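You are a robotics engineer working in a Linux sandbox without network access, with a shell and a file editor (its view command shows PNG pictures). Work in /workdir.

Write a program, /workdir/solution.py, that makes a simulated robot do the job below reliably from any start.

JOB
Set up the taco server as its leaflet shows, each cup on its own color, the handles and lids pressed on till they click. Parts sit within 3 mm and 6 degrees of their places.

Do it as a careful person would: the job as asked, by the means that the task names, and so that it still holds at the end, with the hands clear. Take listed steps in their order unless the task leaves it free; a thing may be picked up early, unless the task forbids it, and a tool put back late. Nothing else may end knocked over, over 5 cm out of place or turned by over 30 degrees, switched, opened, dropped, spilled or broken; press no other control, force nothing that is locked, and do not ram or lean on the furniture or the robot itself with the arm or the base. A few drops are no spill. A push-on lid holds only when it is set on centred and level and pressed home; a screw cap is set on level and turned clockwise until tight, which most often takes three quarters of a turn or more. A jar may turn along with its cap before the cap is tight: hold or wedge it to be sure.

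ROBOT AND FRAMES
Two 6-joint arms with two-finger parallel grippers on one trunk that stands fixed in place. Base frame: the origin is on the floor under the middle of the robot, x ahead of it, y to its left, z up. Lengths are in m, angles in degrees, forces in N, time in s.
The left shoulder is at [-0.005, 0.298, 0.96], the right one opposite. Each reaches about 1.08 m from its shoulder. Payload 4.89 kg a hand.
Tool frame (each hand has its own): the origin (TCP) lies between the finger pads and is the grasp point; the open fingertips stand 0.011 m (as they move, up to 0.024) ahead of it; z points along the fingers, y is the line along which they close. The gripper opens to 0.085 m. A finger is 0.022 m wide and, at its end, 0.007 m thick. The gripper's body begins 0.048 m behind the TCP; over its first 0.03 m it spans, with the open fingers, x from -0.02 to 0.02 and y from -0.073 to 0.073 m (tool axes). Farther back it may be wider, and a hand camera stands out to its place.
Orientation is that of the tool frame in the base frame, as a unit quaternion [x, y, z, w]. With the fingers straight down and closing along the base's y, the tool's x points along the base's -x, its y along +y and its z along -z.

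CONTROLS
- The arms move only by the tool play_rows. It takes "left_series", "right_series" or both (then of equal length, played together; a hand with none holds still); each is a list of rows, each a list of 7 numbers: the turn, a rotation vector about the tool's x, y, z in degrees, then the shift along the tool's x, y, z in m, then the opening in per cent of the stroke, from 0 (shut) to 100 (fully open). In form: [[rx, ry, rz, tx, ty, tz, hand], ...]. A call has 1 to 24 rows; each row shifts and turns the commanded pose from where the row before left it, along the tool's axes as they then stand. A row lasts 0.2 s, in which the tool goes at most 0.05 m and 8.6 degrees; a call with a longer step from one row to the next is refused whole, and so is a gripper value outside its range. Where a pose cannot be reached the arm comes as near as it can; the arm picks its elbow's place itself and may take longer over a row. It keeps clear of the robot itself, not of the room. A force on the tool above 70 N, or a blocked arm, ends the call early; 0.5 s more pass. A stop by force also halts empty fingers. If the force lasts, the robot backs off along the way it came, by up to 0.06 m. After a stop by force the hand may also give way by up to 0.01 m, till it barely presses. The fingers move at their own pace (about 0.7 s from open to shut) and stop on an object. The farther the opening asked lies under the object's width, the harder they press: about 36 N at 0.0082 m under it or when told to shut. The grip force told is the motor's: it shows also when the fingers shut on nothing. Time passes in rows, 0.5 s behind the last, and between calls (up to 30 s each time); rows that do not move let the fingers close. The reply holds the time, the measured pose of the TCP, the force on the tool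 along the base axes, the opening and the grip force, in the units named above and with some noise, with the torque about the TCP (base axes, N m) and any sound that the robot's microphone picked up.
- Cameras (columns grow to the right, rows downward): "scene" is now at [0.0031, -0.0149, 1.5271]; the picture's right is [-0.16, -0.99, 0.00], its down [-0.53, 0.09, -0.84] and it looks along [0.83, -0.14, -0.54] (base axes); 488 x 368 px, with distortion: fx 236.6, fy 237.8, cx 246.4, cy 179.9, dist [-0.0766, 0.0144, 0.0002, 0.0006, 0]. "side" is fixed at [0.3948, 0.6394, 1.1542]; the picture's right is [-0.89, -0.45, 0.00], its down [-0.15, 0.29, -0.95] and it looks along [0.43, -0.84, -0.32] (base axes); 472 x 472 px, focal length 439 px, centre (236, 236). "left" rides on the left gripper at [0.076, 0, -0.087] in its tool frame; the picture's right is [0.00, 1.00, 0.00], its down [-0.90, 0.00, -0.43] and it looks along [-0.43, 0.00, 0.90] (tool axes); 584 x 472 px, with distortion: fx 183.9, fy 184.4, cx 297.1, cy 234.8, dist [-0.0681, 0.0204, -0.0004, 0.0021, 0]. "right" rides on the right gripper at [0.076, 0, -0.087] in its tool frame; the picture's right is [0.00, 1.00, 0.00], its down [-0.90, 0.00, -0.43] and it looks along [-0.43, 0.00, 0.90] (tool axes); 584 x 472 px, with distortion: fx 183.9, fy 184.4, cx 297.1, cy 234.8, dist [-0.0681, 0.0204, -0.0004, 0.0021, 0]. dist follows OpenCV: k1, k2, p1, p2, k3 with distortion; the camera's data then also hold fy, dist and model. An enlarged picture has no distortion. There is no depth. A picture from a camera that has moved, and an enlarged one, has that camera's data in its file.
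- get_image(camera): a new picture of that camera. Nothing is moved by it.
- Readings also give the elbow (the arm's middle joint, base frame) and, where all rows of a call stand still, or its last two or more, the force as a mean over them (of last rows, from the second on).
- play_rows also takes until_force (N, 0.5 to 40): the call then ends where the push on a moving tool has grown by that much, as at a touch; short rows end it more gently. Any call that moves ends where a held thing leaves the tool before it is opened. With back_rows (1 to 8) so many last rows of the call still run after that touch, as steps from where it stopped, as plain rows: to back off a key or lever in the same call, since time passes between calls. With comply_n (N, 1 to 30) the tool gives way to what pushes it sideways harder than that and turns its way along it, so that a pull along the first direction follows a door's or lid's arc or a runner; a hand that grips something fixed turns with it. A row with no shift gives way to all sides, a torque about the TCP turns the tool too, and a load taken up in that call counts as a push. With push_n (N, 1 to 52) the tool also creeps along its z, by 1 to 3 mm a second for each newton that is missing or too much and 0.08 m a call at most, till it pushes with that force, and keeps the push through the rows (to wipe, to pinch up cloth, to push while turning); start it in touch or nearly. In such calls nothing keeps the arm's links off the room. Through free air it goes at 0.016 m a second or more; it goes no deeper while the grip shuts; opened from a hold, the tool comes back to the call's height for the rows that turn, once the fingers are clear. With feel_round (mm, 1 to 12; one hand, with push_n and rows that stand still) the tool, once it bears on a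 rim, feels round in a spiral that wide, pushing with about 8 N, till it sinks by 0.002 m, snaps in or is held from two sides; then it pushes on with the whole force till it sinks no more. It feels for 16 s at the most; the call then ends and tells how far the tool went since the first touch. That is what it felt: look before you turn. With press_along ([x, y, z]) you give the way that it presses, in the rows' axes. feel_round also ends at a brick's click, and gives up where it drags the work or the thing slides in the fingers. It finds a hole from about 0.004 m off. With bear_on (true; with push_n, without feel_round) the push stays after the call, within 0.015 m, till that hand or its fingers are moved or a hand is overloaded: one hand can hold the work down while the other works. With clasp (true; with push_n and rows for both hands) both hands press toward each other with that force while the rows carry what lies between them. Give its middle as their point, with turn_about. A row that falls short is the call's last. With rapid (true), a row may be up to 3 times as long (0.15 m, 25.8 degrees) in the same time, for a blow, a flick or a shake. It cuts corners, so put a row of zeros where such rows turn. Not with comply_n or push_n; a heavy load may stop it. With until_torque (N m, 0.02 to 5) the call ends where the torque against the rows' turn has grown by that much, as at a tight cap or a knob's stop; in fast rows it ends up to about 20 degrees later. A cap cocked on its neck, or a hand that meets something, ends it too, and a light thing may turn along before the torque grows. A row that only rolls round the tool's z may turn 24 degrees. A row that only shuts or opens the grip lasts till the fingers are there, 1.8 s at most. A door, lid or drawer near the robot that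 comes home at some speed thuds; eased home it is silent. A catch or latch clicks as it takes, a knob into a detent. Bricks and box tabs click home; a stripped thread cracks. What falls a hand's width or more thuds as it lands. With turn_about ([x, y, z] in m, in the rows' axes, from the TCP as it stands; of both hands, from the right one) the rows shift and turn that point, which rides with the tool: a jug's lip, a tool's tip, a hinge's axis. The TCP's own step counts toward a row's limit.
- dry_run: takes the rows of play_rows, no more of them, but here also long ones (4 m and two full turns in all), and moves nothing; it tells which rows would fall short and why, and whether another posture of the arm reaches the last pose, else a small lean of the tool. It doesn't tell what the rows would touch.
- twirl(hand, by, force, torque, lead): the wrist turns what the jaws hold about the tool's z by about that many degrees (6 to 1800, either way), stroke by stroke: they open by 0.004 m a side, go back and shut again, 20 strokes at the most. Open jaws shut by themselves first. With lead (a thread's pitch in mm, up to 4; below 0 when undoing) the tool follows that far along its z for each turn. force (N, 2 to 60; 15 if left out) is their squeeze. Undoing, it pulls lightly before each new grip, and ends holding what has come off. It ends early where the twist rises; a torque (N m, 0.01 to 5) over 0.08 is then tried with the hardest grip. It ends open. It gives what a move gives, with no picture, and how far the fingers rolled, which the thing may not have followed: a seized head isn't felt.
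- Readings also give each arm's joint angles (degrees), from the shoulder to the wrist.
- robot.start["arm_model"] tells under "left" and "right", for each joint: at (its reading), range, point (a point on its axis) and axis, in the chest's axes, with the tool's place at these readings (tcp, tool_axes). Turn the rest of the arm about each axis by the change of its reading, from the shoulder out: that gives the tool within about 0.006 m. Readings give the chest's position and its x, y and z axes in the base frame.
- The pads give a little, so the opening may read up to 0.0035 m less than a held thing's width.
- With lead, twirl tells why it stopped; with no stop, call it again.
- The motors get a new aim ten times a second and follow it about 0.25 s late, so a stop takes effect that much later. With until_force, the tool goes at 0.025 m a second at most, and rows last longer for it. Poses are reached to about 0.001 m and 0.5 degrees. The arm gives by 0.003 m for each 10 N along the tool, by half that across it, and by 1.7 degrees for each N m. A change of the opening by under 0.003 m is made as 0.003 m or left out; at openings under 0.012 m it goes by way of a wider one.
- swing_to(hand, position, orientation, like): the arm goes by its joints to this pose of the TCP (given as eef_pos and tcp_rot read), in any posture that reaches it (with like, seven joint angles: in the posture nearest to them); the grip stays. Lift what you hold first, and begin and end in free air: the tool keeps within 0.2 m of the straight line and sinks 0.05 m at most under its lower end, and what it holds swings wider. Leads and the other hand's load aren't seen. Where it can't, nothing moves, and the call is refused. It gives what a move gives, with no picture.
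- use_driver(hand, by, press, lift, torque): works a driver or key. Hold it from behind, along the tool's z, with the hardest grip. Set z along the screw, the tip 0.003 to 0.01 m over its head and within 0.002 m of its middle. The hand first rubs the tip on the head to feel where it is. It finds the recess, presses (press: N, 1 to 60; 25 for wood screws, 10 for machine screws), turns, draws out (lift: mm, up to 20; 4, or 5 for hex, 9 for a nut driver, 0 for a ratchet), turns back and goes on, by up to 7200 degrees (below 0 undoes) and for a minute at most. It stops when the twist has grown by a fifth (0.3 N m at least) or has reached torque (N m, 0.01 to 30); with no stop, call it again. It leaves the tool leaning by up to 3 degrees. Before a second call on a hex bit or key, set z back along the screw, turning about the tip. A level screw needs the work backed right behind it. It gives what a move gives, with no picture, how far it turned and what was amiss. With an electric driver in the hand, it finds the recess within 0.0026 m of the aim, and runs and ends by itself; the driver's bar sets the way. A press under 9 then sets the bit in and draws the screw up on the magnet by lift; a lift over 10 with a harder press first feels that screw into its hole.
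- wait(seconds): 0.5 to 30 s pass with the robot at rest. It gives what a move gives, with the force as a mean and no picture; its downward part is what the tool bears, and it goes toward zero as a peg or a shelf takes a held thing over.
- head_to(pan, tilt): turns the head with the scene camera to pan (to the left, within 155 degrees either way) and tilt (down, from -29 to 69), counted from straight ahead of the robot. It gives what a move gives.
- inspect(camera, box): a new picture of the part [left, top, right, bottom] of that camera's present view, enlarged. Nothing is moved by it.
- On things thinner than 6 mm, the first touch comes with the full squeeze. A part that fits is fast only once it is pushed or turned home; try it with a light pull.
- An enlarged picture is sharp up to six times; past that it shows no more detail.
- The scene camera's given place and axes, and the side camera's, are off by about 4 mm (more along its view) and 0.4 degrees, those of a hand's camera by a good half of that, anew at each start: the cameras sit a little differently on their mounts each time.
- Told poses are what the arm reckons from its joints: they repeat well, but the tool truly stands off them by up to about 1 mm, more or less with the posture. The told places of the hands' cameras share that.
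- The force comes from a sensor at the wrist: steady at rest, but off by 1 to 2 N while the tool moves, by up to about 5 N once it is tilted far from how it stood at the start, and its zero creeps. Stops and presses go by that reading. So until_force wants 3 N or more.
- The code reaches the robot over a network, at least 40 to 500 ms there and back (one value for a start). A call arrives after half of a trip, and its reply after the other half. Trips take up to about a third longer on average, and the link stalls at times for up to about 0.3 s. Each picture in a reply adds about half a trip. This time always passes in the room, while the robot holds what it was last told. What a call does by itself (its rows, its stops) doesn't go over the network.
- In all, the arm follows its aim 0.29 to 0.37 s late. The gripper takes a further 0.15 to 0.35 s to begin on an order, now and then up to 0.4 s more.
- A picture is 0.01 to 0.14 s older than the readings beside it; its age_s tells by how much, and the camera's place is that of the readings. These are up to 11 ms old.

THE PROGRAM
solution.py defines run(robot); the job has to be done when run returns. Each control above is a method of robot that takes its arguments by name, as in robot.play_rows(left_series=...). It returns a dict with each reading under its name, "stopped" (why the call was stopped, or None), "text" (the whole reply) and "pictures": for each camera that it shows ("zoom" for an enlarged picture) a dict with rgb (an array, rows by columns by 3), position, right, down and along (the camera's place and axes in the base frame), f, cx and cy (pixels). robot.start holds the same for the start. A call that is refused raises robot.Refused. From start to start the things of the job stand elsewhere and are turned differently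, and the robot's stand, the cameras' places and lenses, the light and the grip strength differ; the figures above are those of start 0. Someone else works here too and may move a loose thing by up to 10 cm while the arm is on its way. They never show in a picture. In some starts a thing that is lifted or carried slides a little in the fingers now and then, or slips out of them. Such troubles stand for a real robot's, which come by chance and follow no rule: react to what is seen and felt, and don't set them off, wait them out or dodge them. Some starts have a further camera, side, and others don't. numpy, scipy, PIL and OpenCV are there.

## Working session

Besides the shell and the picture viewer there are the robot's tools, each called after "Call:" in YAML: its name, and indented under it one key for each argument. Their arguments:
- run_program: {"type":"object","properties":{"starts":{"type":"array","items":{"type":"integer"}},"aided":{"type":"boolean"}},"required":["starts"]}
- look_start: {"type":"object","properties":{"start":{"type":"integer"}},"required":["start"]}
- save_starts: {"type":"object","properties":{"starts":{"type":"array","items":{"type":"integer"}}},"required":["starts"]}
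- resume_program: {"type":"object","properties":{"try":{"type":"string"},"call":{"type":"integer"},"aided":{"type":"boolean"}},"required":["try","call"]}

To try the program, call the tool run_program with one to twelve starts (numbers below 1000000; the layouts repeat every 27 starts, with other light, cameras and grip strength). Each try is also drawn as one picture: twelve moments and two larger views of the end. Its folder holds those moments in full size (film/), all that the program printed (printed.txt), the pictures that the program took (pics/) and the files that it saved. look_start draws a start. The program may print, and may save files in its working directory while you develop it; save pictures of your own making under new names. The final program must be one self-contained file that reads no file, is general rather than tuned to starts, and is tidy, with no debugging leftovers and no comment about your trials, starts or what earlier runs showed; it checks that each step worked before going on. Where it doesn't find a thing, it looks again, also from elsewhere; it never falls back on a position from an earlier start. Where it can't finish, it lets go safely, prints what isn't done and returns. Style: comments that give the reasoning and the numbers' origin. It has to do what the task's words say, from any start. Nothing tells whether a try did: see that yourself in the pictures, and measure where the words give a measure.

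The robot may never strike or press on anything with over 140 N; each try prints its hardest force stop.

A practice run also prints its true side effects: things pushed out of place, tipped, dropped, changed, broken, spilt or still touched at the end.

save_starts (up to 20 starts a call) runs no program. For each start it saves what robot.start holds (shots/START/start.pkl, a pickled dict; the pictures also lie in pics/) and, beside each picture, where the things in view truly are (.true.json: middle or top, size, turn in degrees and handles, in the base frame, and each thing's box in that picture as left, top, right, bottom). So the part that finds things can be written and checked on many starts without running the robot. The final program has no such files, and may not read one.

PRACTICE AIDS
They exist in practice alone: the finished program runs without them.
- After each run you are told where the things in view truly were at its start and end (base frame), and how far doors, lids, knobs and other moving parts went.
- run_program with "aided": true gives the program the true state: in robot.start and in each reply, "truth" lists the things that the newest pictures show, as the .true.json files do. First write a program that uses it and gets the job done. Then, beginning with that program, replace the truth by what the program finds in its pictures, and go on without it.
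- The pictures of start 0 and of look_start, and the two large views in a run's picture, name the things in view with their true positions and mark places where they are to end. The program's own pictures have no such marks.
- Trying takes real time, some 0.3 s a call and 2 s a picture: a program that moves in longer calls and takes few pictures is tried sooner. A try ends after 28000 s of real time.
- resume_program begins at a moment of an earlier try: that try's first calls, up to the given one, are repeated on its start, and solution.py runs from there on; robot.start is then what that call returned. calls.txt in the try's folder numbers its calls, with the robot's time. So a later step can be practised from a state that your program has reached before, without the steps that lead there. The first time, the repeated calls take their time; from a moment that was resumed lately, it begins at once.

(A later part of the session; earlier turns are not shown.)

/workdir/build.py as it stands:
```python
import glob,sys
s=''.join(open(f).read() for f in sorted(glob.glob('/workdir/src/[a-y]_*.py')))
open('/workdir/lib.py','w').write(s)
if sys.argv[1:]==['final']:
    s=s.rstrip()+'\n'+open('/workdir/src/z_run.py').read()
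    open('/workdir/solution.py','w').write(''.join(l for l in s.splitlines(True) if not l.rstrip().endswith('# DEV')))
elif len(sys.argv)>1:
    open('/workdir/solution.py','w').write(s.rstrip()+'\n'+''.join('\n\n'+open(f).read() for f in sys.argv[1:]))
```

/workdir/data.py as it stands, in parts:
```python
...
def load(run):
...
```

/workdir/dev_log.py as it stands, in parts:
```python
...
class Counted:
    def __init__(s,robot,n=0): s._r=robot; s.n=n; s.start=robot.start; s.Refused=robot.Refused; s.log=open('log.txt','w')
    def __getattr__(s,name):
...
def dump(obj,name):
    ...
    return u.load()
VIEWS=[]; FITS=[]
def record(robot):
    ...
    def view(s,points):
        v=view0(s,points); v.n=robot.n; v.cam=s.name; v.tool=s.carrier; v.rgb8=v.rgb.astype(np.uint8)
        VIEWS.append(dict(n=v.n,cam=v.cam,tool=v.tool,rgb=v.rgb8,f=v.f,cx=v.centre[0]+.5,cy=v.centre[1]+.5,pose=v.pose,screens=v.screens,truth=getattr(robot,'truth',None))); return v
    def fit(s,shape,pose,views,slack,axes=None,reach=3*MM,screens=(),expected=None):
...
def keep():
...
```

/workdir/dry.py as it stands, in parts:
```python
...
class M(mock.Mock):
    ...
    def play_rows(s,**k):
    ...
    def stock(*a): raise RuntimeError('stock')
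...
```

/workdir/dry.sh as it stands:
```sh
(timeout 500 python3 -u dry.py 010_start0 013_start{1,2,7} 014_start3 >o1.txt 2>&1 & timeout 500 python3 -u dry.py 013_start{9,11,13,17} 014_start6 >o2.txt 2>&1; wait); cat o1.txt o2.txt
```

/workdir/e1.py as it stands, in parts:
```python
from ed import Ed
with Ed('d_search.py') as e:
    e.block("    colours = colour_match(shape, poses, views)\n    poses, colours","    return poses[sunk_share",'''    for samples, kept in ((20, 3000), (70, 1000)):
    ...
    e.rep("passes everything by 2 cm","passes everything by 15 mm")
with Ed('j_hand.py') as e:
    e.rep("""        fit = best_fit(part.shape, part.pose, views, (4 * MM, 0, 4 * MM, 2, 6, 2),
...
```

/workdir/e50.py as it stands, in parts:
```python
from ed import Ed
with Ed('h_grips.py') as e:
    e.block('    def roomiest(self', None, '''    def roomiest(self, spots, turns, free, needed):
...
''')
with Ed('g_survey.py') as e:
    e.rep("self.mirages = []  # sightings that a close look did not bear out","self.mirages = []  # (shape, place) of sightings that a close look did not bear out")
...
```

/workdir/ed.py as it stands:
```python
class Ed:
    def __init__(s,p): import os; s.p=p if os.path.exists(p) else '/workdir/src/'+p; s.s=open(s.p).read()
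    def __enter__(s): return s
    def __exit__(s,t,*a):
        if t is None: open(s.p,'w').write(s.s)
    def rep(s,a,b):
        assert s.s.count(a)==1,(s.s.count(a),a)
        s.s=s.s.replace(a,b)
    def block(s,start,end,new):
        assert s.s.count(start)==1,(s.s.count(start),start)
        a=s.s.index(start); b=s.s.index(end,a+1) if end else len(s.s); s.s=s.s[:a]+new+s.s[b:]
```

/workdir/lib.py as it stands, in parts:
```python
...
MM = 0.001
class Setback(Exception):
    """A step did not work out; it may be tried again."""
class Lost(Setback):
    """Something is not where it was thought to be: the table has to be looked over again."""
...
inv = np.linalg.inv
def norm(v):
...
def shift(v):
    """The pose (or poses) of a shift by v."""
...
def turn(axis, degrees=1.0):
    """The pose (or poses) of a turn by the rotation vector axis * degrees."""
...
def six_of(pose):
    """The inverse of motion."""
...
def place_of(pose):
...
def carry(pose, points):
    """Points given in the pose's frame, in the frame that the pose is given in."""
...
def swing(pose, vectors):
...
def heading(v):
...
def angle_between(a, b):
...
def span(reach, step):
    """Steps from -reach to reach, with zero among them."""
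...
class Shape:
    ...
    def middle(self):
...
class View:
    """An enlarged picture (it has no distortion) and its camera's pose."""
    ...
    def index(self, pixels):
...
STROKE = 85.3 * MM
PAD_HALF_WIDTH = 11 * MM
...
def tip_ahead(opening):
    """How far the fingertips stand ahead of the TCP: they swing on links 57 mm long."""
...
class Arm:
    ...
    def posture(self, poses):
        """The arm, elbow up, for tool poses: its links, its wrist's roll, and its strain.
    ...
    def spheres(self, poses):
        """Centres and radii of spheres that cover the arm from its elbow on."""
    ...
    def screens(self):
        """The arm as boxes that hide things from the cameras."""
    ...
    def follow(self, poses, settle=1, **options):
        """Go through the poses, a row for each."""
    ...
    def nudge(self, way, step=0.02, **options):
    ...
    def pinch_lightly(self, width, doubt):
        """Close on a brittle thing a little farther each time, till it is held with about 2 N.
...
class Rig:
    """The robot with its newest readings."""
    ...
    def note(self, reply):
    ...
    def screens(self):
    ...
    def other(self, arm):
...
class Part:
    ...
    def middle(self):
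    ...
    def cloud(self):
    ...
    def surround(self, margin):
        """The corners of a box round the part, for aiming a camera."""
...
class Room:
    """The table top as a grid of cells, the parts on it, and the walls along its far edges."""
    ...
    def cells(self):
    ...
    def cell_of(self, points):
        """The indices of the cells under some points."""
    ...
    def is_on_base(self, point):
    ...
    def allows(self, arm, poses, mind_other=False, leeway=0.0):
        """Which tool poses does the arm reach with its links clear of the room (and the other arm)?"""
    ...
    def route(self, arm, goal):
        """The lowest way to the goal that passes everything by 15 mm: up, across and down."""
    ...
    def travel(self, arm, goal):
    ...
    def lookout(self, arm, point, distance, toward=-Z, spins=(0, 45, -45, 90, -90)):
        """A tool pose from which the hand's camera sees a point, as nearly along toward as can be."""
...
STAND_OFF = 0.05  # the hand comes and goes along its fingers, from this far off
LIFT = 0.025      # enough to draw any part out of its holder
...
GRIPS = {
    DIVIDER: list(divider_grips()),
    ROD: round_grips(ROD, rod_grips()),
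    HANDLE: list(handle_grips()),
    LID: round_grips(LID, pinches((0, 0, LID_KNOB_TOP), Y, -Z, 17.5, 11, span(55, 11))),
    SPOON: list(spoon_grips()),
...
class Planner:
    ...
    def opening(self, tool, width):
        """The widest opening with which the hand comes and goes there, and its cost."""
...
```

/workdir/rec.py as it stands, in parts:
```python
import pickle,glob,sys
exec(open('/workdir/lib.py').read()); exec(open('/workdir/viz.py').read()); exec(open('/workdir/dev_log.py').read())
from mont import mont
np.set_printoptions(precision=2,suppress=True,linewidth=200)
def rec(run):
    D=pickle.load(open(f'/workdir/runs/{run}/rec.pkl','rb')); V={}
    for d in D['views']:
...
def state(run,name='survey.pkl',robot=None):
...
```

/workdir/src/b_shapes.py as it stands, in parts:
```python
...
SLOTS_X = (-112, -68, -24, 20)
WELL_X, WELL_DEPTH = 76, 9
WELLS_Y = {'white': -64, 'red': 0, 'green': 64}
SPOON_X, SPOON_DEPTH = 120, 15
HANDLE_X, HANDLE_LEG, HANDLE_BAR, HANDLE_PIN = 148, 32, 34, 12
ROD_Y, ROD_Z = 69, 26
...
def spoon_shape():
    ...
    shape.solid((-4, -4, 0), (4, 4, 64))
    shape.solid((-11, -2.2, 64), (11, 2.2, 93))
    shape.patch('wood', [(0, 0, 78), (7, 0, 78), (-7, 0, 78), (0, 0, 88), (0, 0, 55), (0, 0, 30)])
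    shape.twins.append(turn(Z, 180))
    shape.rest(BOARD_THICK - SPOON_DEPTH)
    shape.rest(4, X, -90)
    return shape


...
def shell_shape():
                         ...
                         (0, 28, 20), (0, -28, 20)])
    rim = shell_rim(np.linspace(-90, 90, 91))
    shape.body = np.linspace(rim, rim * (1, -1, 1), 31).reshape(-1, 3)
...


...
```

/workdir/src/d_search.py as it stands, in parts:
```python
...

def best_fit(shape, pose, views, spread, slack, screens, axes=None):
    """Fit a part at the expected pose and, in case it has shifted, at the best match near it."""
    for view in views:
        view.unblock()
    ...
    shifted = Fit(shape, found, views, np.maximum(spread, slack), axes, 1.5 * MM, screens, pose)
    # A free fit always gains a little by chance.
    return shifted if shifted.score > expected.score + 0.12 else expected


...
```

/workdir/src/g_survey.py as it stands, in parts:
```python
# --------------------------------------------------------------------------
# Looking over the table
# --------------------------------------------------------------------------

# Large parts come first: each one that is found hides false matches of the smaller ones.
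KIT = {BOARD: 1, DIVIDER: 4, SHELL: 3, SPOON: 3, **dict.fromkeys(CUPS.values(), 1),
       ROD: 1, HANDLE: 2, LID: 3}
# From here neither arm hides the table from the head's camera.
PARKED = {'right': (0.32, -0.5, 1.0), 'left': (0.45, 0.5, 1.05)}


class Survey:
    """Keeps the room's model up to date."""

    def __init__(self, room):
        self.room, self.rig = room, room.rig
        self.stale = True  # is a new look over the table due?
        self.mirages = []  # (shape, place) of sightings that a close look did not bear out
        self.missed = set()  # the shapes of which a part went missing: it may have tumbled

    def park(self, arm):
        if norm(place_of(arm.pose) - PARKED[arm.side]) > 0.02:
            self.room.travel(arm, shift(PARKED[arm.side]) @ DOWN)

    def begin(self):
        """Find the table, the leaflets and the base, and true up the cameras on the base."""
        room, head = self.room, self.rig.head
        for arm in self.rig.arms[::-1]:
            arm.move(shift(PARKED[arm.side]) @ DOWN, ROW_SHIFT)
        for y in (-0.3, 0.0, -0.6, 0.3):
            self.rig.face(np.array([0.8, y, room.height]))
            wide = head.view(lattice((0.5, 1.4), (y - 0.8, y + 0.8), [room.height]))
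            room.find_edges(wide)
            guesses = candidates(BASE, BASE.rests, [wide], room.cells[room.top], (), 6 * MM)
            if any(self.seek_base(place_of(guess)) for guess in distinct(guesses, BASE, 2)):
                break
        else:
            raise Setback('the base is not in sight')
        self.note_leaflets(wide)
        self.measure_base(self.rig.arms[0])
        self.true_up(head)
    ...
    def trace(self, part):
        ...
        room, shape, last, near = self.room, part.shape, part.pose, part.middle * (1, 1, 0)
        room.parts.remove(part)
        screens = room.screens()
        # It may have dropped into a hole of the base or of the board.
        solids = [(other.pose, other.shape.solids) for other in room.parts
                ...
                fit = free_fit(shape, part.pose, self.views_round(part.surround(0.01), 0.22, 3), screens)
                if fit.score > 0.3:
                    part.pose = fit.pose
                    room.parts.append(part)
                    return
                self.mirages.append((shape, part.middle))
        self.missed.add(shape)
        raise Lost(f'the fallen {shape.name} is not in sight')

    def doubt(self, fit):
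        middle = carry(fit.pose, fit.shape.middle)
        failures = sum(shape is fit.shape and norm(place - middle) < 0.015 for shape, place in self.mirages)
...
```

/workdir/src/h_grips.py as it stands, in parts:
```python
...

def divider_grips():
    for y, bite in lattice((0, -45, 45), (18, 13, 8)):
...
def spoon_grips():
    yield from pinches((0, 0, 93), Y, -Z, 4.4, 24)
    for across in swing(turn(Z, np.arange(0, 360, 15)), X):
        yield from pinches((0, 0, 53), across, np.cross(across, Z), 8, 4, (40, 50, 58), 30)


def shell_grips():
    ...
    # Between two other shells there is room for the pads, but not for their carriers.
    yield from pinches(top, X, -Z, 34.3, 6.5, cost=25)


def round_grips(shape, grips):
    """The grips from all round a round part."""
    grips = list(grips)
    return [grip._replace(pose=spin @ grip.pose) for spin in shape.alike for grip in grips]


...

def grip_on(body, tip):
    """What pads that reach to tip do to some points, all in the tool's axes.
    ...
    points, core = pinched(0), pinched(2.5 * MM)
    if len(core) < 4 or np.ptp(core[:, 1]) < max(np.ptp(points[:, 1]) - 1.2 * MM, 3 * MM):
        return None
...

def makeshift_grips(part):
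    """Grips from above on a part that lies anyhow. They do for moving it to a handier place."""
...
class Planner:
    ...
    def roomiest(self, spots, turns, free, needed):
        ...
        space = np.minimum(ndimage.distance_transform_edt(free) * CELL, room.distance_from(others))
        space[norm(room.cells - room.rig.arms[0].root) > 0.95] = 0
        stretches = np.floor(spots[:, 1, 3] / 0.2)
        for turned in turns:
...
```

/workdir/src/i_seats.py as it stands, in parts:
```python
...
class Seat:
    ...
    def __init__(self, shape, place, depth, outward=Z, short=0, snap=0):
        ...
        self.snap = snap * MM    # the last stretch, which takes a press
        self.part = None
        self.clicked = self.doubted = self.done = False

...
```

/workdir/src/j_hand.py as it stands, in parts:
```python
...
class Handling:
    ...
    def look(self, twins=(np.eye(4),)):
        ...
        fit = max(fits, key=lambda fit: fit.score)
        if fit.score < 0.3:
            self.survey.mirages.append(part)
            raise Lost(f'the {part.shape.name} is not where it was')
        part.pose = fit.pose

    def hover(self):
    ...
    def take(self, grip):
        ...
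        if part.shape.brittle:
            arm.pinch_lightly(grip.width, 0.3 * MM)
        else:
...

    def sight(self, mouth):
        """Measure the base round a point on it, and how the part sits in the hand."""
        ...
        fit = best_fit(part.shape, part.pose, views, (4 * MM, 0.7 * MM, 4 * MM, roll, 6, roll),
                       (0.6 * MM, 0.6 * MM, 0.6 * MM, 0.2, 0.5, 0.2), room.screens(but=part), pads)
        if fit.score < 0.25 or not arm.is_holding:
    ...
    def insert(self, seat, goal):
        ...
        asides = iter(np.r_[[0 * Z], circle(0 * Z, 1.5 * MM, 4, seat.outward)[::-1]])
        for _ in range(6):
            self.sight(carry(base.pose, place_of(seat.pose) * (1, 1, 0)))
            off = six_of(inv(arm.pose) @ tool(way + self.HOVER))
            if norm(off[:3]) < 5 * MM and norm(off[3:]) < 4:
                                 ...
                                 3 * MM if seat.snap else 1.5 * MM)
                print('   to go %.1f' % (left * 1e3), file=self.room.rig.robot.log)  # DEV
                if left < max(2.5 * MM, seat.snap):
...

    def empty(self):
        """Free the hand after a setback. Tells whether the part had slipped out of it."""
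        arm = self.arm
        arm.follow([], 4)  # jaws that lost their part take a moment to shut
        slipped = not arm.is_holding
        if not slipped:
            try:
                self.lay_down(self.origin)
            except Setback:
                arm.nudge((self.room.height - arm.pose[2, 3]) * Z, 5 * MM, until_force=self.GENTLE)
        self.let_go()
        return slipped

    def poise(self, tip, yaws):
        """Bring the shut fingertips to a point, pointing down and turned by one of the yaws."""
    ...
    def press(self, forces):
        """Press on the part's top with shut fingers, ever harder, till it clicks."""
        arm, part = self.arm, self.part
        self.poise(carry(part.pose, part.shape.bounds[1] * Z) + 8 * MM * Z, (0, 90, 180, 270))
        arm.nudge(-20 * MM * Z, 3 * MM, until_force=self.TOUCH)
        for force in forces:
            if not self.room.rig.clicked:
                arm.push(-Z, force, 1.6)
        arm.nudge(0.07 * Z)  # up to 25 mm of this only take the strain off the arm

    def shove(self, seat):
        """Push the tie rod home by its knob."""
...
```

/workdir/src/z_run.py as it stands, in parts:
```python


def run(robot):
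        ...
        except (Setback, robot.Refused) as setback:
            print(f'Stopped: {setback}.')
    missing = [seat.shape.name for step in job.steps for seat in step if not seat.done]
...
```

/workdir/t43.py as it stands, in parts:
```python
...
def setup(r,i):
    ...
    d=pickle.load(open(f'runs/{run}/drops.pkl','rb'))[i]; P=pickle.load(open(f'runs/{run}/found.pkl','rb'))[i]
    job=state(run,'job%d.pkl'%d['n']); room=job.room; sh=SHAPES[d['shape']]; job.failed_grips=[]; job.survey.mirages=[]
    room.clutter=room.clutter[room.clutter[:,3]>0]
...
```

```bash
cd /workdir && cat > e51.py <<'EOF'
from ed import Ed
with Ed('b_shapes.py') as e:
    e.rep('''    shape.rest(4, X, -90)
''','''    shape.rest(4, X, -90)
    shape.rest(4, X, 90, fallen=True)
''')
    e.rep('''    shape.solid((-11, -2.2, 64), (11, 2.2, 93))
''','''    shape.solid((-11, -2.2, 64), (11, 2.2, 93))
    x, _, z = shape.body.T / MM
    shape.body = shape.body[(np.abs(x) < 4.1) | (np.hypot(x / 11, (z - 78) / 15.4) < 1)]
''')
with Ed('d_search.py') as e:
    e.rep('''def best_fit(shape, pose, views, spread, slack, screens, axes=None):
    """Fit a part at the expected pose and, in case it has shifted, at the best match near it."""
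''','''def best_fit(shape, pose, views, spread, slack, screens, axes=None, lead=0.12):
    """Fit a part at the expected pose and, in case it has shifted, at the best match near it.

    The latter always gains a little by chance, so its score has to have a lead.
    """
''')
    e.rep('''    # A free fit always gains a little by chance.
    return shifted if shifted.score > expected.score + 0.12 else expected''','''    return shifted if shifted.score > expected.score + lead else expected''')
with Ed('g_survey.py') as e:
    e.rep('''    def doubt(self, fit):
''','''    def miss(self, part):
        """Note that a part is not as it was seen. If that happens again, it may be leaning there."""
        part.astray = part.shape in self.missed
        self.missed.add(part.shape)
        self.mirages.append((part.shape, part.middle))

    def doubt(self, fit):
''')
with Ed('h_grips.py') as e:
    e.rep('''    for across in swing(turn(Z, np.arange(0, 360, 15)), X):
        yield from pinches((0, 0, 53), across, np.cross(across, Z), 8, 4, (40, 50, 58), 30)
''','''    for across, bite in itertools.product(swing(turn(Z, np.arange(0, 360, 15)), X), (4, 2.5)):
        yield from pinches((0, 0, 53), across, np.cross(across, Z), 8, bite, (40, 50, 58), 120 / bite)
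''')
with Ed('i_seats.py') as e:
    e.block('        self.part = None\n','\n\n\n' if 0 else None,'''        self.keeper = None       # the seat whose part holds this one in
        self.part = None
        self.clicked = self.done = False
        self.adopted = False     # was its part last found in it, rather than put there?
        self.setbacks = 0

    @property
    def locked(self):
        return self.clicked or bool(self.keeper and self.keeper.part)

    def holds(self, part, base, raised=0.0):
        """Is the part at this place, or at most so far straight over it?"""
        shape, pose = self.shape, inv(base.pose @ self.pose) @ part.pose
        angle = min(norm(six_of(pose @ alike)[3:]) for alike in shape.alike)
        if shape.round_about is not None:
            angle = np.degrees(np.arccos(min(pose[shape.round_about, shape.round_about], 1)))
        off = carry(pose, shape.middle) - shape.middle
        print('   misfit', shape.name, (off / MM).round(1), '%.1f' % angle, file=LOG)  # DEV
        # A little inside the 3 mm and 6 degrees that are asked for.
        return norm(off - np.clip(off[2], 0, raised) * Z) < 2.5 * MM and angle < 5


def seats_in_order():
    """All places, step by step as on the leaflet."""
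    dividers = [Seat(DIVIDER, (x, 0, 0), 10) for x in SLOTS_X[::-1]]
    # The knob is heavy: let go of sooner, the rod would lever a divider out of its slot.
    rod = Seat(ROD, (SLOTS_X[-1] + 3, ROD_Y, ROD_Z), ROD_SHAFT, X, short=42)
    handles = [Seat(HANDLE, (x, 0, 0), HANDLE_PIN, snap=8) for x in (-HANDLE_X, HANDLE_X)]
    cups = [Seat(CUPS[colour], (WELL_X, y, -WELL_DEPTH), WELL_DEPTH) for colour, y in WELLS_Y.items()]
    lids = [Seat(LID, (WELL_X, y, CUP_HEIGHT - WELL_DEPTH - LID_SKIRT), LID_SKIRT, snap=4)
            for y in WELLS_Y.values()]
    spoons = [Seat(SPOON, (SPOON_X, y, -SPOON_DEPTH), SPOON_DEPTH) for y in WELLS_Y.values()]
    # The middle shell comes last, so that only one has to go in beside others.
    bays = np.convolve(SLOTS_X, (0.5, 0.5), 'valid')[[0, 2, 1]]
    shells = [Seat(SHELL, (x, 0, 0), 30) for x in bays]
    for seat, keeper in (*zip(cups, lids), *itertools.product([*dividers, rod], [rod])):
        seat.keeper = keeper
    return [dividers, [rod], handles, cups, lids, spoons, shells]


''')
with Ed('j_hand.py') as e:
    e.rep('''        if fit.score < 0.3:
            self.survey.mirages.append(part)
            raise Lost(f'the {part.shape.name} is not where it was')
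        part.pose = fit.pose
''','''        if fit.score > 0.3:
            part.pose = fit.pose
        elif not part.astray:  # else it has just been seen from all sides
            self.survey.miss(part)
            raise Lost(f'the {part.shape.name} is not where it was')
''')
    e.rep("arm.pinch_lightly(grip.width, 0.3 * MM)","arm.pinch_lightly(grip.width, (1.5 if part.astray else 0.3) * MM)")
    e.rep("def sight(self, mouth):","def sight(self, mouth, lead):")
    e.rep("0.2, 0.5, 0.2), room.screens(but=part), pads)","0.2, 0.5, 0.2), room.screens(but=part), pads, lead)")
    e.rep('''        for _ in range(6):
            self.sight(carry(base.pose, place_of(seat.pose) * (1, 1, 0)))
''','''        for lead in (0.12, 0.03, 0.03, 0, 0, 0):  # at first the part most likely sits as it was taken
            self.sight(carry(base.pose, place_of(seat.pose) * (1, 1, 0)), lead)
''')
    e.rep("file=self.room.rig.robot.log","file=LOG")
    e.block('    def empty(self):','    def poise(','''    def empty(self):
        """Free the hand after a setback. Put back or fallen, the part has to be looked at anew."""
        arm = self.arm
        arm.follow([], 4)  # jaws that lost their part take a moment to shut
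        if arm.is_holding:
            try:
                self.lay_down(self.origin)
            except Setback:
                arm.nudge((self.room.height - arm.pose[2, 3]) * Z, 5 * MM, until_force=self.GENTLE)
        self.let_go()
        self.part.astray = True

''')
    e.rep('''        """Press on the part's top with shut fingers, ever harder, till it clicks."""
        arm, part = self.arm, self.part
''','''        """Press on the part's top with shut fingers, ever harder. Tells whether it clicked."""
        arm, part, rig = self.arm, self.part, self.room.rig
        rig.clicked = False
''')
    e.rep("if not self.room.rig.clicked:","if not rig.clicked:")
    e.rep("only take the strain off the arm\n","only take the strain off the arm\n        return rig.clicked\n")
open('/workdir/src/k_job.py','w').write('''

# --------------------------------------------------------------------------
# The job
# --------------------------------------------------------------------------

class Job:
    PATIENCE = 10  # setbacks at one place
    PRESSES = (15, 25, 35, 45, 52)  # newtons; a push fit takes up to 45

    def __init__(self, robot):
        self.rig = Rig(robot)
        self.room = Room(self.rig)
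        self.survey = Survey(self.room)
        self.steps = seats_in_order()
        self.due = []       # the seats of the steps that have been begun
        self.hand = None    # the handling that is under way
        self.upset = False  # has something gone wrong since the last look round?
        self.failed_grips = []

    def handle(self, part, arm=None):
        """Put an arm to work on a part, with the other arm out of its way."""
        arm = arm or self.rig.arms[0]
        self.survey.park(self.rig.other(arm))
        if not arm.camera.trued:
            self.survey.true_up(arm.camera)
        self.hand = Handling(self.survey, arm, part)
        return self.hand

    def choose(self, seat, parts):
        """One of the parts, and its transfer to the seat or, failing that, to a handier place."""
        room = self.room
        goal = room.base.pose @ shift(seat.short * seat.outward) @ seat.pose
        outward = swing(room.base.pose, seat.outward) * (seat.depth - seat.short + Handling.HOVER)
        for in_the_way in (True, False):
            planners = [Planner(room, part, self.failed_grips) for part in parts
                        if in_the_way == (part.astray or room.is_on_base(part.middle))]
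            plans = [(each.part, each.direct(each.part.pose, goal, outward)) for each in planners]
            plans = list(filter(all, plans))
            if plans:  # the most awkward part goes first, while there is most room on the base
                return max(plans, key=lambda plan: plan[1].cost)
            for planner in planners:
                transfer = planner.staged(goal, outward)
                if transfer:
                    return planner.part, transfer
        for part in parts:
            self.survey.miss(part)
        raise Lost(f'no {seat.shape.name} is in sight and in reach')

    def bring(self, seat):
        """Fetch a part and put it into the seat, unless one has fallen into it."""
        room = self.room
        parts = [part for part in room.parts if part.shape is seat.shape and not part.seated]
        for part in parts:
            if not seat.adopted and part.astray and seat.holds(part, room.base, seat.snap):
                self.handle(part).hover()
                seat.adopted = True
                return part
        part, transfer = self.choose(seat, parts)
        if part.shape is DIVIDER and part.pose[2, 2] > 0.9:
            self.handle(part).look_from_the_side()
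            part, transfer = self.choose(seat, [part])
        for _ in range(4):
            hand = self.handle(part, transfer.arm)
            self.failed_grips.append(transfer.grip)  # until it has proved itself
            hand.take(transfer.grip)
            last_leg = room.is_on_base(place_of(transfer.goal))
            if last_leg:
                self.rig.clicked = False
                hand.insert(seat, transfer.goal)
                seat.clicked, seat.adopted = self.rig.clicked, False
            else:
                hand.lay_down(transfer.goal)
            hand.let_go()
            self.failed_grips.pop()
            if last_leg:
                return part
            if part.astray:
                self.survey.trace(part)
            part, transfer = self.choose(seat, [part])
        raise Setback(f'no grip serves for the {part.shape.name}')

    def is_home(self, seat, views):
        """Measure a seat's part in some views, and compare with its place."""
        part = seat.part
        fit = best_fit(part.shape, part.pose, views, (3 * MM, 3 * MM, 3 * MM, 2, 2, 2),
                       (1 * MM, 1 * MM, 0.7 * MM, 0.5, 0.5, 0.5), self.room.screens(but=part))
        if fit.seen > 15:
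            if fit.score < 0.25:
                raise Setback(f'the {part.shape.name} is not in its place')
            part.pose = fit.pose
        return seat.holds(part, self.room.base)

    def check(self, seat):
        """Is the part at its place, as seen from where the hand is now?"""
        return self.is_home(seat, self.survey.views_on_base(self.hand.arm, seat.part.surround(0.05)))

    def finish(self, seat):
        """Bring a part that has entered its seat all the way home. Tells whether it is."""
        shape, hand = seat.shape, self.hand
        home = self.check(seat)
        if seat.snap:
            home = seat.clicked = seat.clicked or hand.press(self.PRESSES)
        elif not home and shape is ROD:
            hand.shove(seat)
            home = self.check(seat)
        elif not home and shape in (DIVIDER, SPOON):
            hand.press(self.PRESSES[:1])
            home = self.check(seat)
        return home

    def install(self, seat):
        if seat.part:
            self.handle(seat.part).hover()
        else:
            seat.part = self.bring(seat)
            seat.part.seated, seat.part.astray = True, False
        seat.done = self.finish(seat)
        if not seat.done:
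            raise Setback(f'the {seat.shape.name} does not sit right')

    def reopen(self, seat, reason):
        """Note a setback at a seat. A part in it is looked at from all sides, and taken out if need be."""
        print(f'Trying again: {reason}.')
        self.upset, seat.done = True, seat.clicked
        seat.setbacks += 1
        if seat.part and not seat.locked and seat.setbacks < self.PATIENCE:
            seat.part.seated, seat.part.astray = False, True
            seat.part = None

    def review(self):
        """Look whether later work has moved any part off its place."""
        room, arm = self.room, self.handle(self.room.base).arm
        room.travel(arm, room.lookout(arm, room.base.middle, 0.28))
        views = self.survey.views_on_base(arm, room.base.surround(0.04))
        for seat in self.due:
            # What has clicked stays put, and a lid hides its cup's rim.
            if seat.done and not (seat.locked and seat.shape not in (DIVIDER, ROD)):
                try:
                    if not self.is_home(seat, views):
                        raise Setback(f'the {seat.shape.name} has shifted')
                except Setback as setback:
                    self.reopen(seat, setback)

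    def look_round(self, setbacks):
        """Bring the room's model up to date after a setback."""
        for part in [part for part in self.room.parts if part.astray]:
            self.survey.trace(part)
        if self.survey.stale:
            self.survey.take_stock((0.03, -0.03, 0)[setbacks % 3])  # from other places each time
        self.upset = False
        self.review()

    def open_seats(self):
        return [seat for seat in self.due if not seat.done and seat.setbacks < self.PATIENCE]

    def assemble(self):
        self.survey.begin()
        self.survey.take_stock()
        for step in self.steps:
            self.due += step
            while self.open_seats():
                seat = self.open_seats()[0]
                try:
                    if self.upset:
                        self.look_round(seat.setbacks)
                    else:
                        self.install(seat)
                        if not self.open_seats():
                            self.review()
                except (Setback, self.rig.robot.Refused) as setback:
                    self.survey.stale |= isinstance(setback, Lost)
                    self.reopen(seat, setback)
                    self.free_hand()
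            if not all(seat.part for seat in self.due):
                raise Setback('a step cannot be finished')

    def free_hand(self):
        if self.hand and self.hand.arm.held:
            self.hand.empty()

    def withdraw(self):
        self.free_hand()
        for arm in self.rig.arms:
            self.survey.park(arm)
''')
with Ed('g_survey.py') as e:
    e.rep("        part.astray = part.shape in self.missed\n","        part.astray |= part.shape in self.missed\n")
with Ed('dev_log.py') as e:
    e.rep("s.log=open('log.txt','w')","s.log=globals()['LOG']=open('log.txt','w')")
    e.rep("VIEWS=[]; FITS=[]","VIEWS=[]; FITS=[]; LOG=io.StringIO()")
EOF
python3 e51.py && python3 build.py && cat dry.py && cat t27.py | head -20
```

```text
# logic and route test with a kinematic mock: perception always agrees
import rec as R, sys, time, traceback, types
from rec import *
import mock
class M(mock.Mock):
    calls=pics=0
    def play_rows(s,**k):
        s.calls+=1; r=super().play_rows(**k)
        if 'push_n' in k: r['heard']='snap'
        for a in s.arms:
            if a.held: r[a.side+'_width']=max(r[a.side+'_width'],a.held_width)
        return r
def view(s,p):
    s.rig.robot.pics+=1
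    return types.SimpleNamespace(pose=np.eye(4),block=lambda *a:0,unblock=lambda:0)
Camera.view=view; Survey.align=lambda *a:True; Arm.is_holding=property(lambda s:s.held is not None)
R.best_fit=lambda shape,pose,*a,**k: types.SimpleNamespace(pose=pose,score=1,shape=shape,seen=50); R.colour_match=lambda *a:[1]
R.home_in=lambda s,p,*a,**k:p[0]; R.mount_error=lambda v,p:(np.eye(4),p)
for r in sys.argv[1:]:
    s=state(r); m=M(int(r.split('start')[1])%27%20); s.rig.robot=m; m.arms=s.rig.arms; s.rig.clicked=False; s.rig.readings.update(m.r); s.rig.arms[0].camera.trued=True; s.rig.arms[1].camera.trued=False
    for a in s.rig.arms: a.aim=a.pose; a.move(shift(PARKED[a.side])@DOWN)
    job=Job.__new__(Job); job.rig,job.room,job.survey,job.steps=s.rig,s.room,s,seats_in_order(); t=time.time()
    job.hand=None; job.failed_grips=[]; s.stale=False; s.dropped=set(); s.rig.clicked=False; m.log=open('/dev/null','w'); s.begin=lambda:0
    def stock(*a): raise RuntimeError('stock')
    s.take_stock=stock
    try: job.assemble(); job.withdraw()
    except Exception: print(traceback.format_exc()[-900:]); dump((job.room.parts,[(a.aim,a.held,a.hold) for a in s.rig.arms]),'dry_fail.pkl')
    print(r,m.calls,m.pics,m.rows,'%.0fs'%(time.time()-t),flush=True)
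from rec import *
def why(room,cloud,tool,opening):
    boxes=hand_boxes(opening); local=carry(inv(tool),cloud[:,:3])
    beyond=np.maximum(boxes[:,0]-local[:,None],local[:,None]-boxes[:,1]); d=norm(np.maximum(beyond,0))+np.minimum(beyond.max(-1),0)-cloud[:,3:]
    i,j=np.unravel_index(d.argmin(),d.shape); return 'gap %.1f box %d'%(d[i,j]*1e3,j),local[i]*1e3,cloud[i]*1e3
if __name__=='__main__':
  s=state('014_start3'); room=s.room; B=room.base.pose
  for step in seats_in_order():
    for seat in step:
        part=[p for p in room.parts if p.shape is seat.shape and not p.seated][0]
        if part.shape is SHELL:
            g=GRIPS[SHELL][14]; c=room.obstacles(part); print(place_of(part.pose),why(room,c,part.pose@g.pose,.0383),why(room,c,B@seat.pose@g.pose,.0383))
        part.pose=B@seat.pose; part.seated=True
```

```bash
cd /workdir && cat > e52.py <<'EOF'
from ed import Ed
with Ed('g_survey.py') as e:
    e.rep("        self.missed.add(shape)\n        raise Lost","        raise Lost")
    e.rep("        room.parts.remove(part)\n","        room.parts.remove(part)\n        self.missed.add(shape)\n")
with Ed('dry.py') as e:
    e.rep("s.dropped=set();","s.missed=set(); s.mirages=[]; job.due=[]; job.upset=False; m.Refused=KeyError;")
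    e.rep("    def stock(*a): raise RuntimeError('stock')\n","    def stock(*a):\n        if a: raise RuntimeError('stock')\n")
with Ed('dev_log.py') as e:
    e.rep("        VIEWS.append(dict(n=v.n,cam=v.cam,tool=v.tool,rgb=v.rgb8,f=v.f,cx=v.centre[0]+.5,cy=v.centre[1]+.5,pose=v.pose,screens=v.screens,truth=getattr(robot,'truth',None))); return v",
    "        with open('views.pkl','ab') as f: pickle.dump(dict(n=v.n,cam=v.cam,tool=v.tool,png=cv2.imencode('.png',v.rgb8)[1],f=v.f,cx=v.centre[0]+.5,cy=v.centre[1]+.5,pose=v.pose,screens=v.screens,truth=getattr(robot,'truth',None)),f)\n        return v")
with Ed('rec.py') as e:
    e.rep("def rec(run):\n","""class Lazy(dict):
    def __getitem__(s,n):
        d=dict.__getitem__(s,n); v=View(dict(d,rgb=cv2.imdecode(d['png'],1)),d['pose'],d['screens']); v.n,v.cam,v.tool,v.truth=d['n'],d['cam'],d['tool'],d['truth']; return v
def rec(run):
    import os
    if os.path.exists(f'/workdir/runs/{run}/views.pkl'):
        f=open(f'/workdir/runs/{run}/views.pkl','rb'); V=Lazy()
        while f.peek(1): d=pickle.load(f); V[d['n']]=d
        return V,pickle.load(open(f'/workdir/runs/{run}/rec.pkl','rb'))['fits']
""")
EOF
python3 e52.py && python3 build.py && bash dry.sh; df -h /workdir | tail -1; ls -la runs/023_start7/*.pkl | awk '{s+=$5} END {print s/1e6}'
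```

```text
010_start0 313 117 1835 23s
013_start1 295 115 1640 10s
013_start2 304 116 1714 20s
013_start7 306 116 1758 19s
014_start3 295 115 1627 10s
013_start9 306 116 1736 25s
Trying again: no shell is in sight and in reach.
Traceback (most recent call last):
  File "/workdir/dry.py", line 27, in <module>
    try: job.assemble(); job.withdraw()
         ~~~~~~~~~~~~^^
  File "<string>", line 2331, in assemble
  File "<string>", line 2315, in look_round
  File "/workdir/dry.py", line 25, in stock
    if a: raise RuntimeError('stock')
          ^^^^^^^^^^^^^^^^^^^^^^^^^^^
RuntimeError: stock

013_start11 271 109 1591 23s
013_start13 307 115 1931 11s
013_start17 308 116 1756 20s
014_start6 296 115 1640 10s
/dev/vda        252G  5.6G   76G   7% /
185.814
```

```bash
cd /workdir && cat > t39.py <<'EOF'
from t43 import *
job=state(*sys.argv[1].split(":")); room=job.room
for part in [p for p in room.parts if p.shape is SHELL and not p.seated]: print(part.middle,heading(part.pose[:3,1]))
part=max([p for p in room.parts if p.shape is SHELL and not p.seated],key=lambda p:p.middle[0]); P=Planner(room,part)
for arm in room.rig.arms:
  for g in GRIPS[SHELL]:
    t=part.pose@g.pose; stops=np.array([t,t@shift(-STAND_OFF*Z),shift(LIFT*Z)@t]); st=arm.posture(stops)[2]
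    if np.isfinite(st).all() and g.cost<60:
        c,r=arm.spheres(t); gap=c[:,2]-r-room.roof[room.cell_of(c)]; i=np.argmin(gap)
        print(arm.side,'cost %.0f tilt %.0f'%(g.cost,angle_between(t[:3,2],-Z)),'camup' if t[2,0]>0 else 'camdn',st.round(),room.allows(arm,stops)*1,P.opening(t,g.width)[1],c[i],'%.3f'%gap[i])
im=np.clip((room.roof-.74)*900,0,255).astype(np.uint8); im=np.dstack([im,room.strange*255,room.bare*120]).astype(np.uint8)
for p in room.parts: im[room.cell_of(p.cloud())]=(255,255,255)
cv2.imwrite('pics/m.png',cv2.resize(im[::-1,::-1],None,fx=2,fy=2))
EOF
python3 t39.py 023_start11:job384.pkl
```

```text
[ 0.89 -0.15  0.77] -171.6561555815173
[0.97 0.01 0.77] -84.73511989175837
[ 0.88 -0.1   0.77] -171.84166332754455
left cost 55 tilt 52 camup [37.  8. 35.] [0 0 0] 0 [0.87 0.34 0.93] -0.077
left cost 55 tilt 52 camdn [37.  8. 35.] [0 0 0] 0 [0.87 0.34 0.93] -0.077
```

View /workdir/pics/m.png

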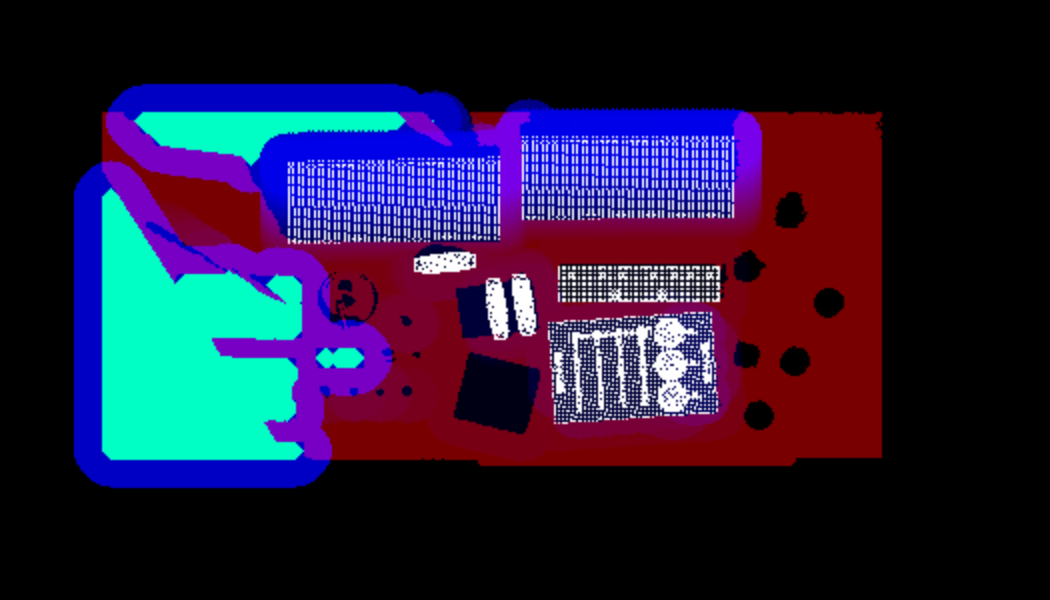

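```bash
cd /workdir && cat > e53.py <<'EOF'
from ed import Ed
with Ed('h_grips.py') as e:
    a=e.s.index('def grip_on('); b=e.s.index('def makeshift_grips'); g=e.s[a:b]; e.s=e.s[:a]+e.s[b:]
    e.rep('def divider_grips():',g+'def divider_grips():')
    e.rep('''    yield from pinches(top, X, -Z, 34.3, 6.5, cost=25)
''','''    yield from pinches(top, X, -Z, 34.3, 6.5, cost=25)
    # To reach far out, the hand leans over so much that one fingertip meets a wall.
    for roll in (22, -22):
        across, _, up = turn(Y, roll)[:3, :3].T
        for grip in pinches(top, across, -up, 35, 12, span(30, 15), 150):
            y, width, _ = grip_on(carry(inv(grip.pose), SHELL.body), tip_ahead(grip.width) * Z)
            yield Grip(grip.pose @ shift(y * Y), width, grip.cost)
''')
with Ed('j_hand.py') as e:
    e.rep('''            arm.pinch_lightly(grip.width, (1.5 if part.astray else 0.3) * MM)
''','''            square_on = abs(grip.pose[0, 1]) > 0.98 and not part.astray
            arm.pinch_lightly(grip.width, (0.3 if square_on else 1.5) * MM)
''')
EOF
python3 e53.py && python3 build.py && cat > t45.py <<'EOF'
from t43 import *
print(sorted({(round(g.width*1e3,1),round(g.cost)) for g in GRIPS[SHELL] if g.cost>=150}))
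def plan(job,seat,parts):
    out=[]; t=time.time(); job.survey.mirages=[]
    for _ in range(4):
        try: part,tr=job.choose(seat,parts)
        except Lost: out.append('NONE'); break
        out.append(desc(tr,part,job.room)); part.pose=tr.goal; parts=[part]
        if out[-1][0]=='s': break
        out.append(part.middle[:2])
    return [*out,'%.0fs'%(time.time()-t)]
if __name__=='__main__':
  for a in sys.argv[1:]:
    job=state(*a.split(":")); room=job.room
    part=max([p for p in room.parts if p.shape is SHELL and not p.seated],key=lambda p:p.middle[0])
    seat=next(s for s in job.steps[-1] if not s.part)
    print(a,*plan(job,seat,[part]))
    part.astray=True
    for name,P in (('side on table',shift((.7,-.65,.74))@turn(Z,30)@SHELL.tumbles[0]),('side on rack',room.base.pose@shift((-.03,0,.042))@SHELL.tumbles[0]),('across rack',room.base.pose@shift((-.03,0,.042))@turn(Z,70)@SHELL.tumbles[0]),('upright across',room.base.pose@shift((-.03,0,.042))@turn(Z,50))):
        part.pose=P; print('  ',name,len(list(makeshift_grips(part))),*plan(job,seat,[part]))
EOF
python3 t45.py 023_start11:job384.pkl 023_start5:job473.pkl
```

```text
Traceback (most recent call last):
  File "/workdir/t45.py", line 1, in <module>
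    from t43 import *
  File "/workdir/t43.py", line 1, in <module>
    from rec import *
  File "/workdir/rec.py", line 2, in <module>
    exec(open('/workdir/lib.py').read()); exec(open('/workdir/viz.py').read()); exec(open('/workdir/dev_log.py').read())
    ~~~~^^^^^^^^^^^^^^^^^^^^^^^^^^^^^^^^
  File "<string>", line 1801, in <module>
  File "<string>", line 1785, in shell_grips
TypeError: cannot unpack non-iterable NoneType object
```

```bash
cd /workdir && cat > e54.py <<'EOF'
from ed import Ed
with Ed('h_grips.py') as e:
    e.block('def grip_on(','    if len(core) < 4','''def between_pads(body, tip, inset=0.0):
    """Those of some points that lie between pads which reach to tip, all in the tool's axes."""
    return body[(np.abs(body[:, 0] - tip[0]) < PAD_HALF_WIDTH - inset) & (body[:, 2] < tip[2] - inset)]


def grip_on(body, tip):
    """The middle and the width of what such pads pinch, and how far from opposite they bear on it.

    Gives nothing if they would only meet a slope.
    """
    points, core = between_pads(body, tip), between_pads(body, tip, 2.5 * MM)
''')
    e.rep('''            y, width, _ = grip_on(carry(inv(grip.pose), SHELL.body), tip_ahead(grip.width) * Z)
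            yield Grip(grip.pose @ shift(y * Y), width, grip.cost)
''','''            y = between_pads(carry(inv(grip.pose), SHELL.body), tip_ahead(grip.width) * Z)[:, 1]
            yield Grip(grip.pose @ shift((y.min() + y.max()) / 2 * Y), np.ptp(y), grip.cost)
''')
EOF
python3 e54.py && python3 build.py && python3 t45.py 023_start11:job384.pkl 023_start5:job473.pkl
```

```text
Traceback (most recent call last):
  File "/workdir/t45.py", line 1, in <module>
    from t43 import *
  File "/workdir/t43.py", line 1, in <module>
    from rec import *
  File "/workdir/rec.py", line 2, in <module>
    exec(open('/workdir/lib.py').read()); exec(open('/workdir/viz.py').read()); exec(open('/workdir/dev_log.py').read())
    ~~~~^^^^^^^^^^^^^^^^^^^^^^^^^^^^^^^^
  File "<string>", line 1802, in <module>
  File "<string>", line 1787, in shell_grips
ValueError: zero-size array to reduction operation minimum which has no identity
```

```bash
cd /workdir && python3 - <<'EOF'
from ed import Ed
with Ed('b_shapes.py') as e:
    e.rep("rim = shell_rim(np.linspace(-90, 90, 91))","rim = shell_rim(np.linspace(-90, 90, 91)) * MM")
EOF
python3 build.py && (python3 t45.py 023_start11:job384.pkl 023_start5:job473.pkl & python3 t43.py 39.11.13 37.3.5 44.7.8 38.6 > o2.txt; wait; cat o2.txt)
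```

```text
[(np.float64(34.0), 152), (np.float64(36.2), 154), (np.float64(36.2), 168), (np.float64(36.5), 150)]
023_start11:job384.pkl table0(r w36 t26>26 c172) [ 0.7  -0.76] seat(r w34 t8>7 c2) 14s
   side on table 652 edge80(r w54 t22>22 c148) [0.58 0.21] seat(r w34 t80>0 c34) 27s
   side on rack 640 edge80(r w54 t23>22 c147) [ 0.58 -0.39] seat(r w34 t80>0 c34) 35s
   across rack 664 edge80(r w54 t22>22 c149) [ 0.58 -0.39] seat(r w34 t80>0 c34) 46s
   upright across 2028 seat(r w34 t0>0 c1) 0s
023_start5:job473.pkl seat(r w34 t8>7 c52) 0s
   side on table 652 edge80(r w54 t22>22 c148) [0.59 0.13] seat(r w34 t80>0 c79) 18s
   side on rack 654 edge80(r w54 t22>22 c148) [ 0.59 -0.19] seat(r w34 t80>0 c80) 33s
   across rack 656 edge80(r w54 t22>22 c149) [ 0.59 -0.19] seat(r w34 t80>0 c80) 24s
   upright across 2028 seat(r w34 t0>0 c46) 0s
39.11 shell 80 edge80(r w54 t22>25 c144) seat(r w34 t80>0 c34) 18s
39.13 shell 54 seat(r w37 t32>22 c159) 0s
37.3 spoon 90 table90(r w8 t32>0 c157) seat(r w8 t58>32 c143) 12s
37.5 shell 27 NONE 6s
44.7 spoon 90 table90(r w8 t0>5 c129) seat(r w8 t40>50 c86) 7s
44.8 spoon 92 table90(r w8 t19>2 c212) seat(r w8 t40>50 c86) 17s
38.6 spoon 90 table90(r w8 t9>0 c188) seat(r w8 t50>40 c113) 7s
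```

```bash
cd /workdir && python3 - <<'EOF'
from ed import Ed
with Ed('h_grips.py') as e:
    e.rep('''        space[norm(room.cells - room.rig.arms[0].root) > 0.95] = 0
''','''        # The right arm has to get there with ease, and not across the trunk.
        space[(norm(room.cells - room.rig.arms[0].root) > 0.95) | (room.cells[..., 1] > 0)] = 0
''')
EOF
cat > dev_job.py <<'EOF'
import traceback
def run(robot):
    robot=Counted(robot); record(robot)
    import builtins,re
    def pr(*a,**k):
        if 'file' in k: builtins.print(*a,**k)
        else:
            s=re.sub(r'Trying again: |the \w+ arm did not get there: |; the commanded pose is now the measured one|stopped in row \d+ \(\w+ hand\): |\bthe ','',' '.join(map(str,a)))
            builtins.print(robot.n,s,end=' | '); dump(job,'job%d.pkl'%robot.n); builtins.print('!!',*a,file=robot.log)
    globals()['print']=pr
    inst=Job.install
    def install(job,seat,*a):
        print('==',seat.shape.name,robot.n,file=robot.log); return inst(job,seat,*a)
    Job.install=install
    ch=Job.choose
    def choose(job,seat,parts):
        dump(job,'job%d.pkl'%robot.n); t=time.time(); part,tr=ch(job,seat,parts); room=job.room; g=tr.goal
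        where='seat' if room.is_on_base(place_of(g)) else 'edge' if carry(inv(room.front),carry(g,part.shape.middle))[0]<.01 else 'table'
        print('>> %s tilt %.0f at'%(part.shape.name,angle_between(part.pose[:3,2],Z)),part.middle,'%s(%s w%.0f t%.0f>%.0f c%.0f) %.0fs'%(where,tr.arm.side[0],tr.grip.width*1e3,angle_between((part.pose@tr.grip.pose)[:3,2],-Z),angle_between((g@tr.grip.pose)[:3,2],-Z),tr.cost,time.time()-t),file=robot.log)
        return part,tr
    Job.choose=choose
    job=Job(robot)
    if 'inject' in globals(): inject(job,robot)
    try:
        for work in (job.assemble, job.withdraw):
            try: work()
            except Setback as setback: pr('Stopped:',setback)
        pr([seat.shape.name for step in job.steps for seat in step if not seat.done][:1] or 'ALL DONE')
    except Exception: pr(traceback.format_exc()[-700:])
    finally: keep()
EOF
cat > dev_inject.py <<'EOF'
ODDS={}
def inject(job,robot):
    rng=np.random.default_rng(int(robot.start['pictures']['scene']['f']*1000)); ins,trav=Handling.insert,Room.travel; armed=[]
    def insert(hand,seat,goal):
        if seat.setbacks==0 and rng.random()<ODDS.get(seat.shape.name,ODDS.get('',.4)): armed.append(1)
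        return ins(hand,seat,goal)
    def travel(room,arm,goal):
        if not (armed and arm.held): return trav(room,arm,goal)
        armed.clear(); path=room.route(arm,goal)
        ok=[i for i,p in enumerate(path) if norm((place_of(p)-place_of(arm.aim))[:2])>.02 and not np.allclose(p,path[i-1])] or [0]
        k=int(rng.choice(ok)); P=[arm.aim,*path[:k+2]]; rows=[]
        if k>18: arm.follow(path[:k-18],0); P=P[k-18:]; k=18
        for i,(a,b) in enumerate(zip(P,P[1:])):
            s=six_of(inv(a)@b); rows.append([*map(float,s[3:]),*map(float,s[:3]),float(100*(arm.opening if i<k else min(arm.width+.008,STROKE))/STROKE)])
        job.rig.note(robot.play_rows(**{arm.side+'_series':rows})); arm.aim=P[-1]; arm.opening=arm.width
        arm.follow([],3); arm.opening=arm.width
        raise Setback('DROP '+arm.held.shape.name)
    Handling.insert,Room.travel=insert,travel
EOF
python3 build.py dev_log.py dev_inject.py dev_job.py && python3 -c "import solution"
```

```text
(no output)
```

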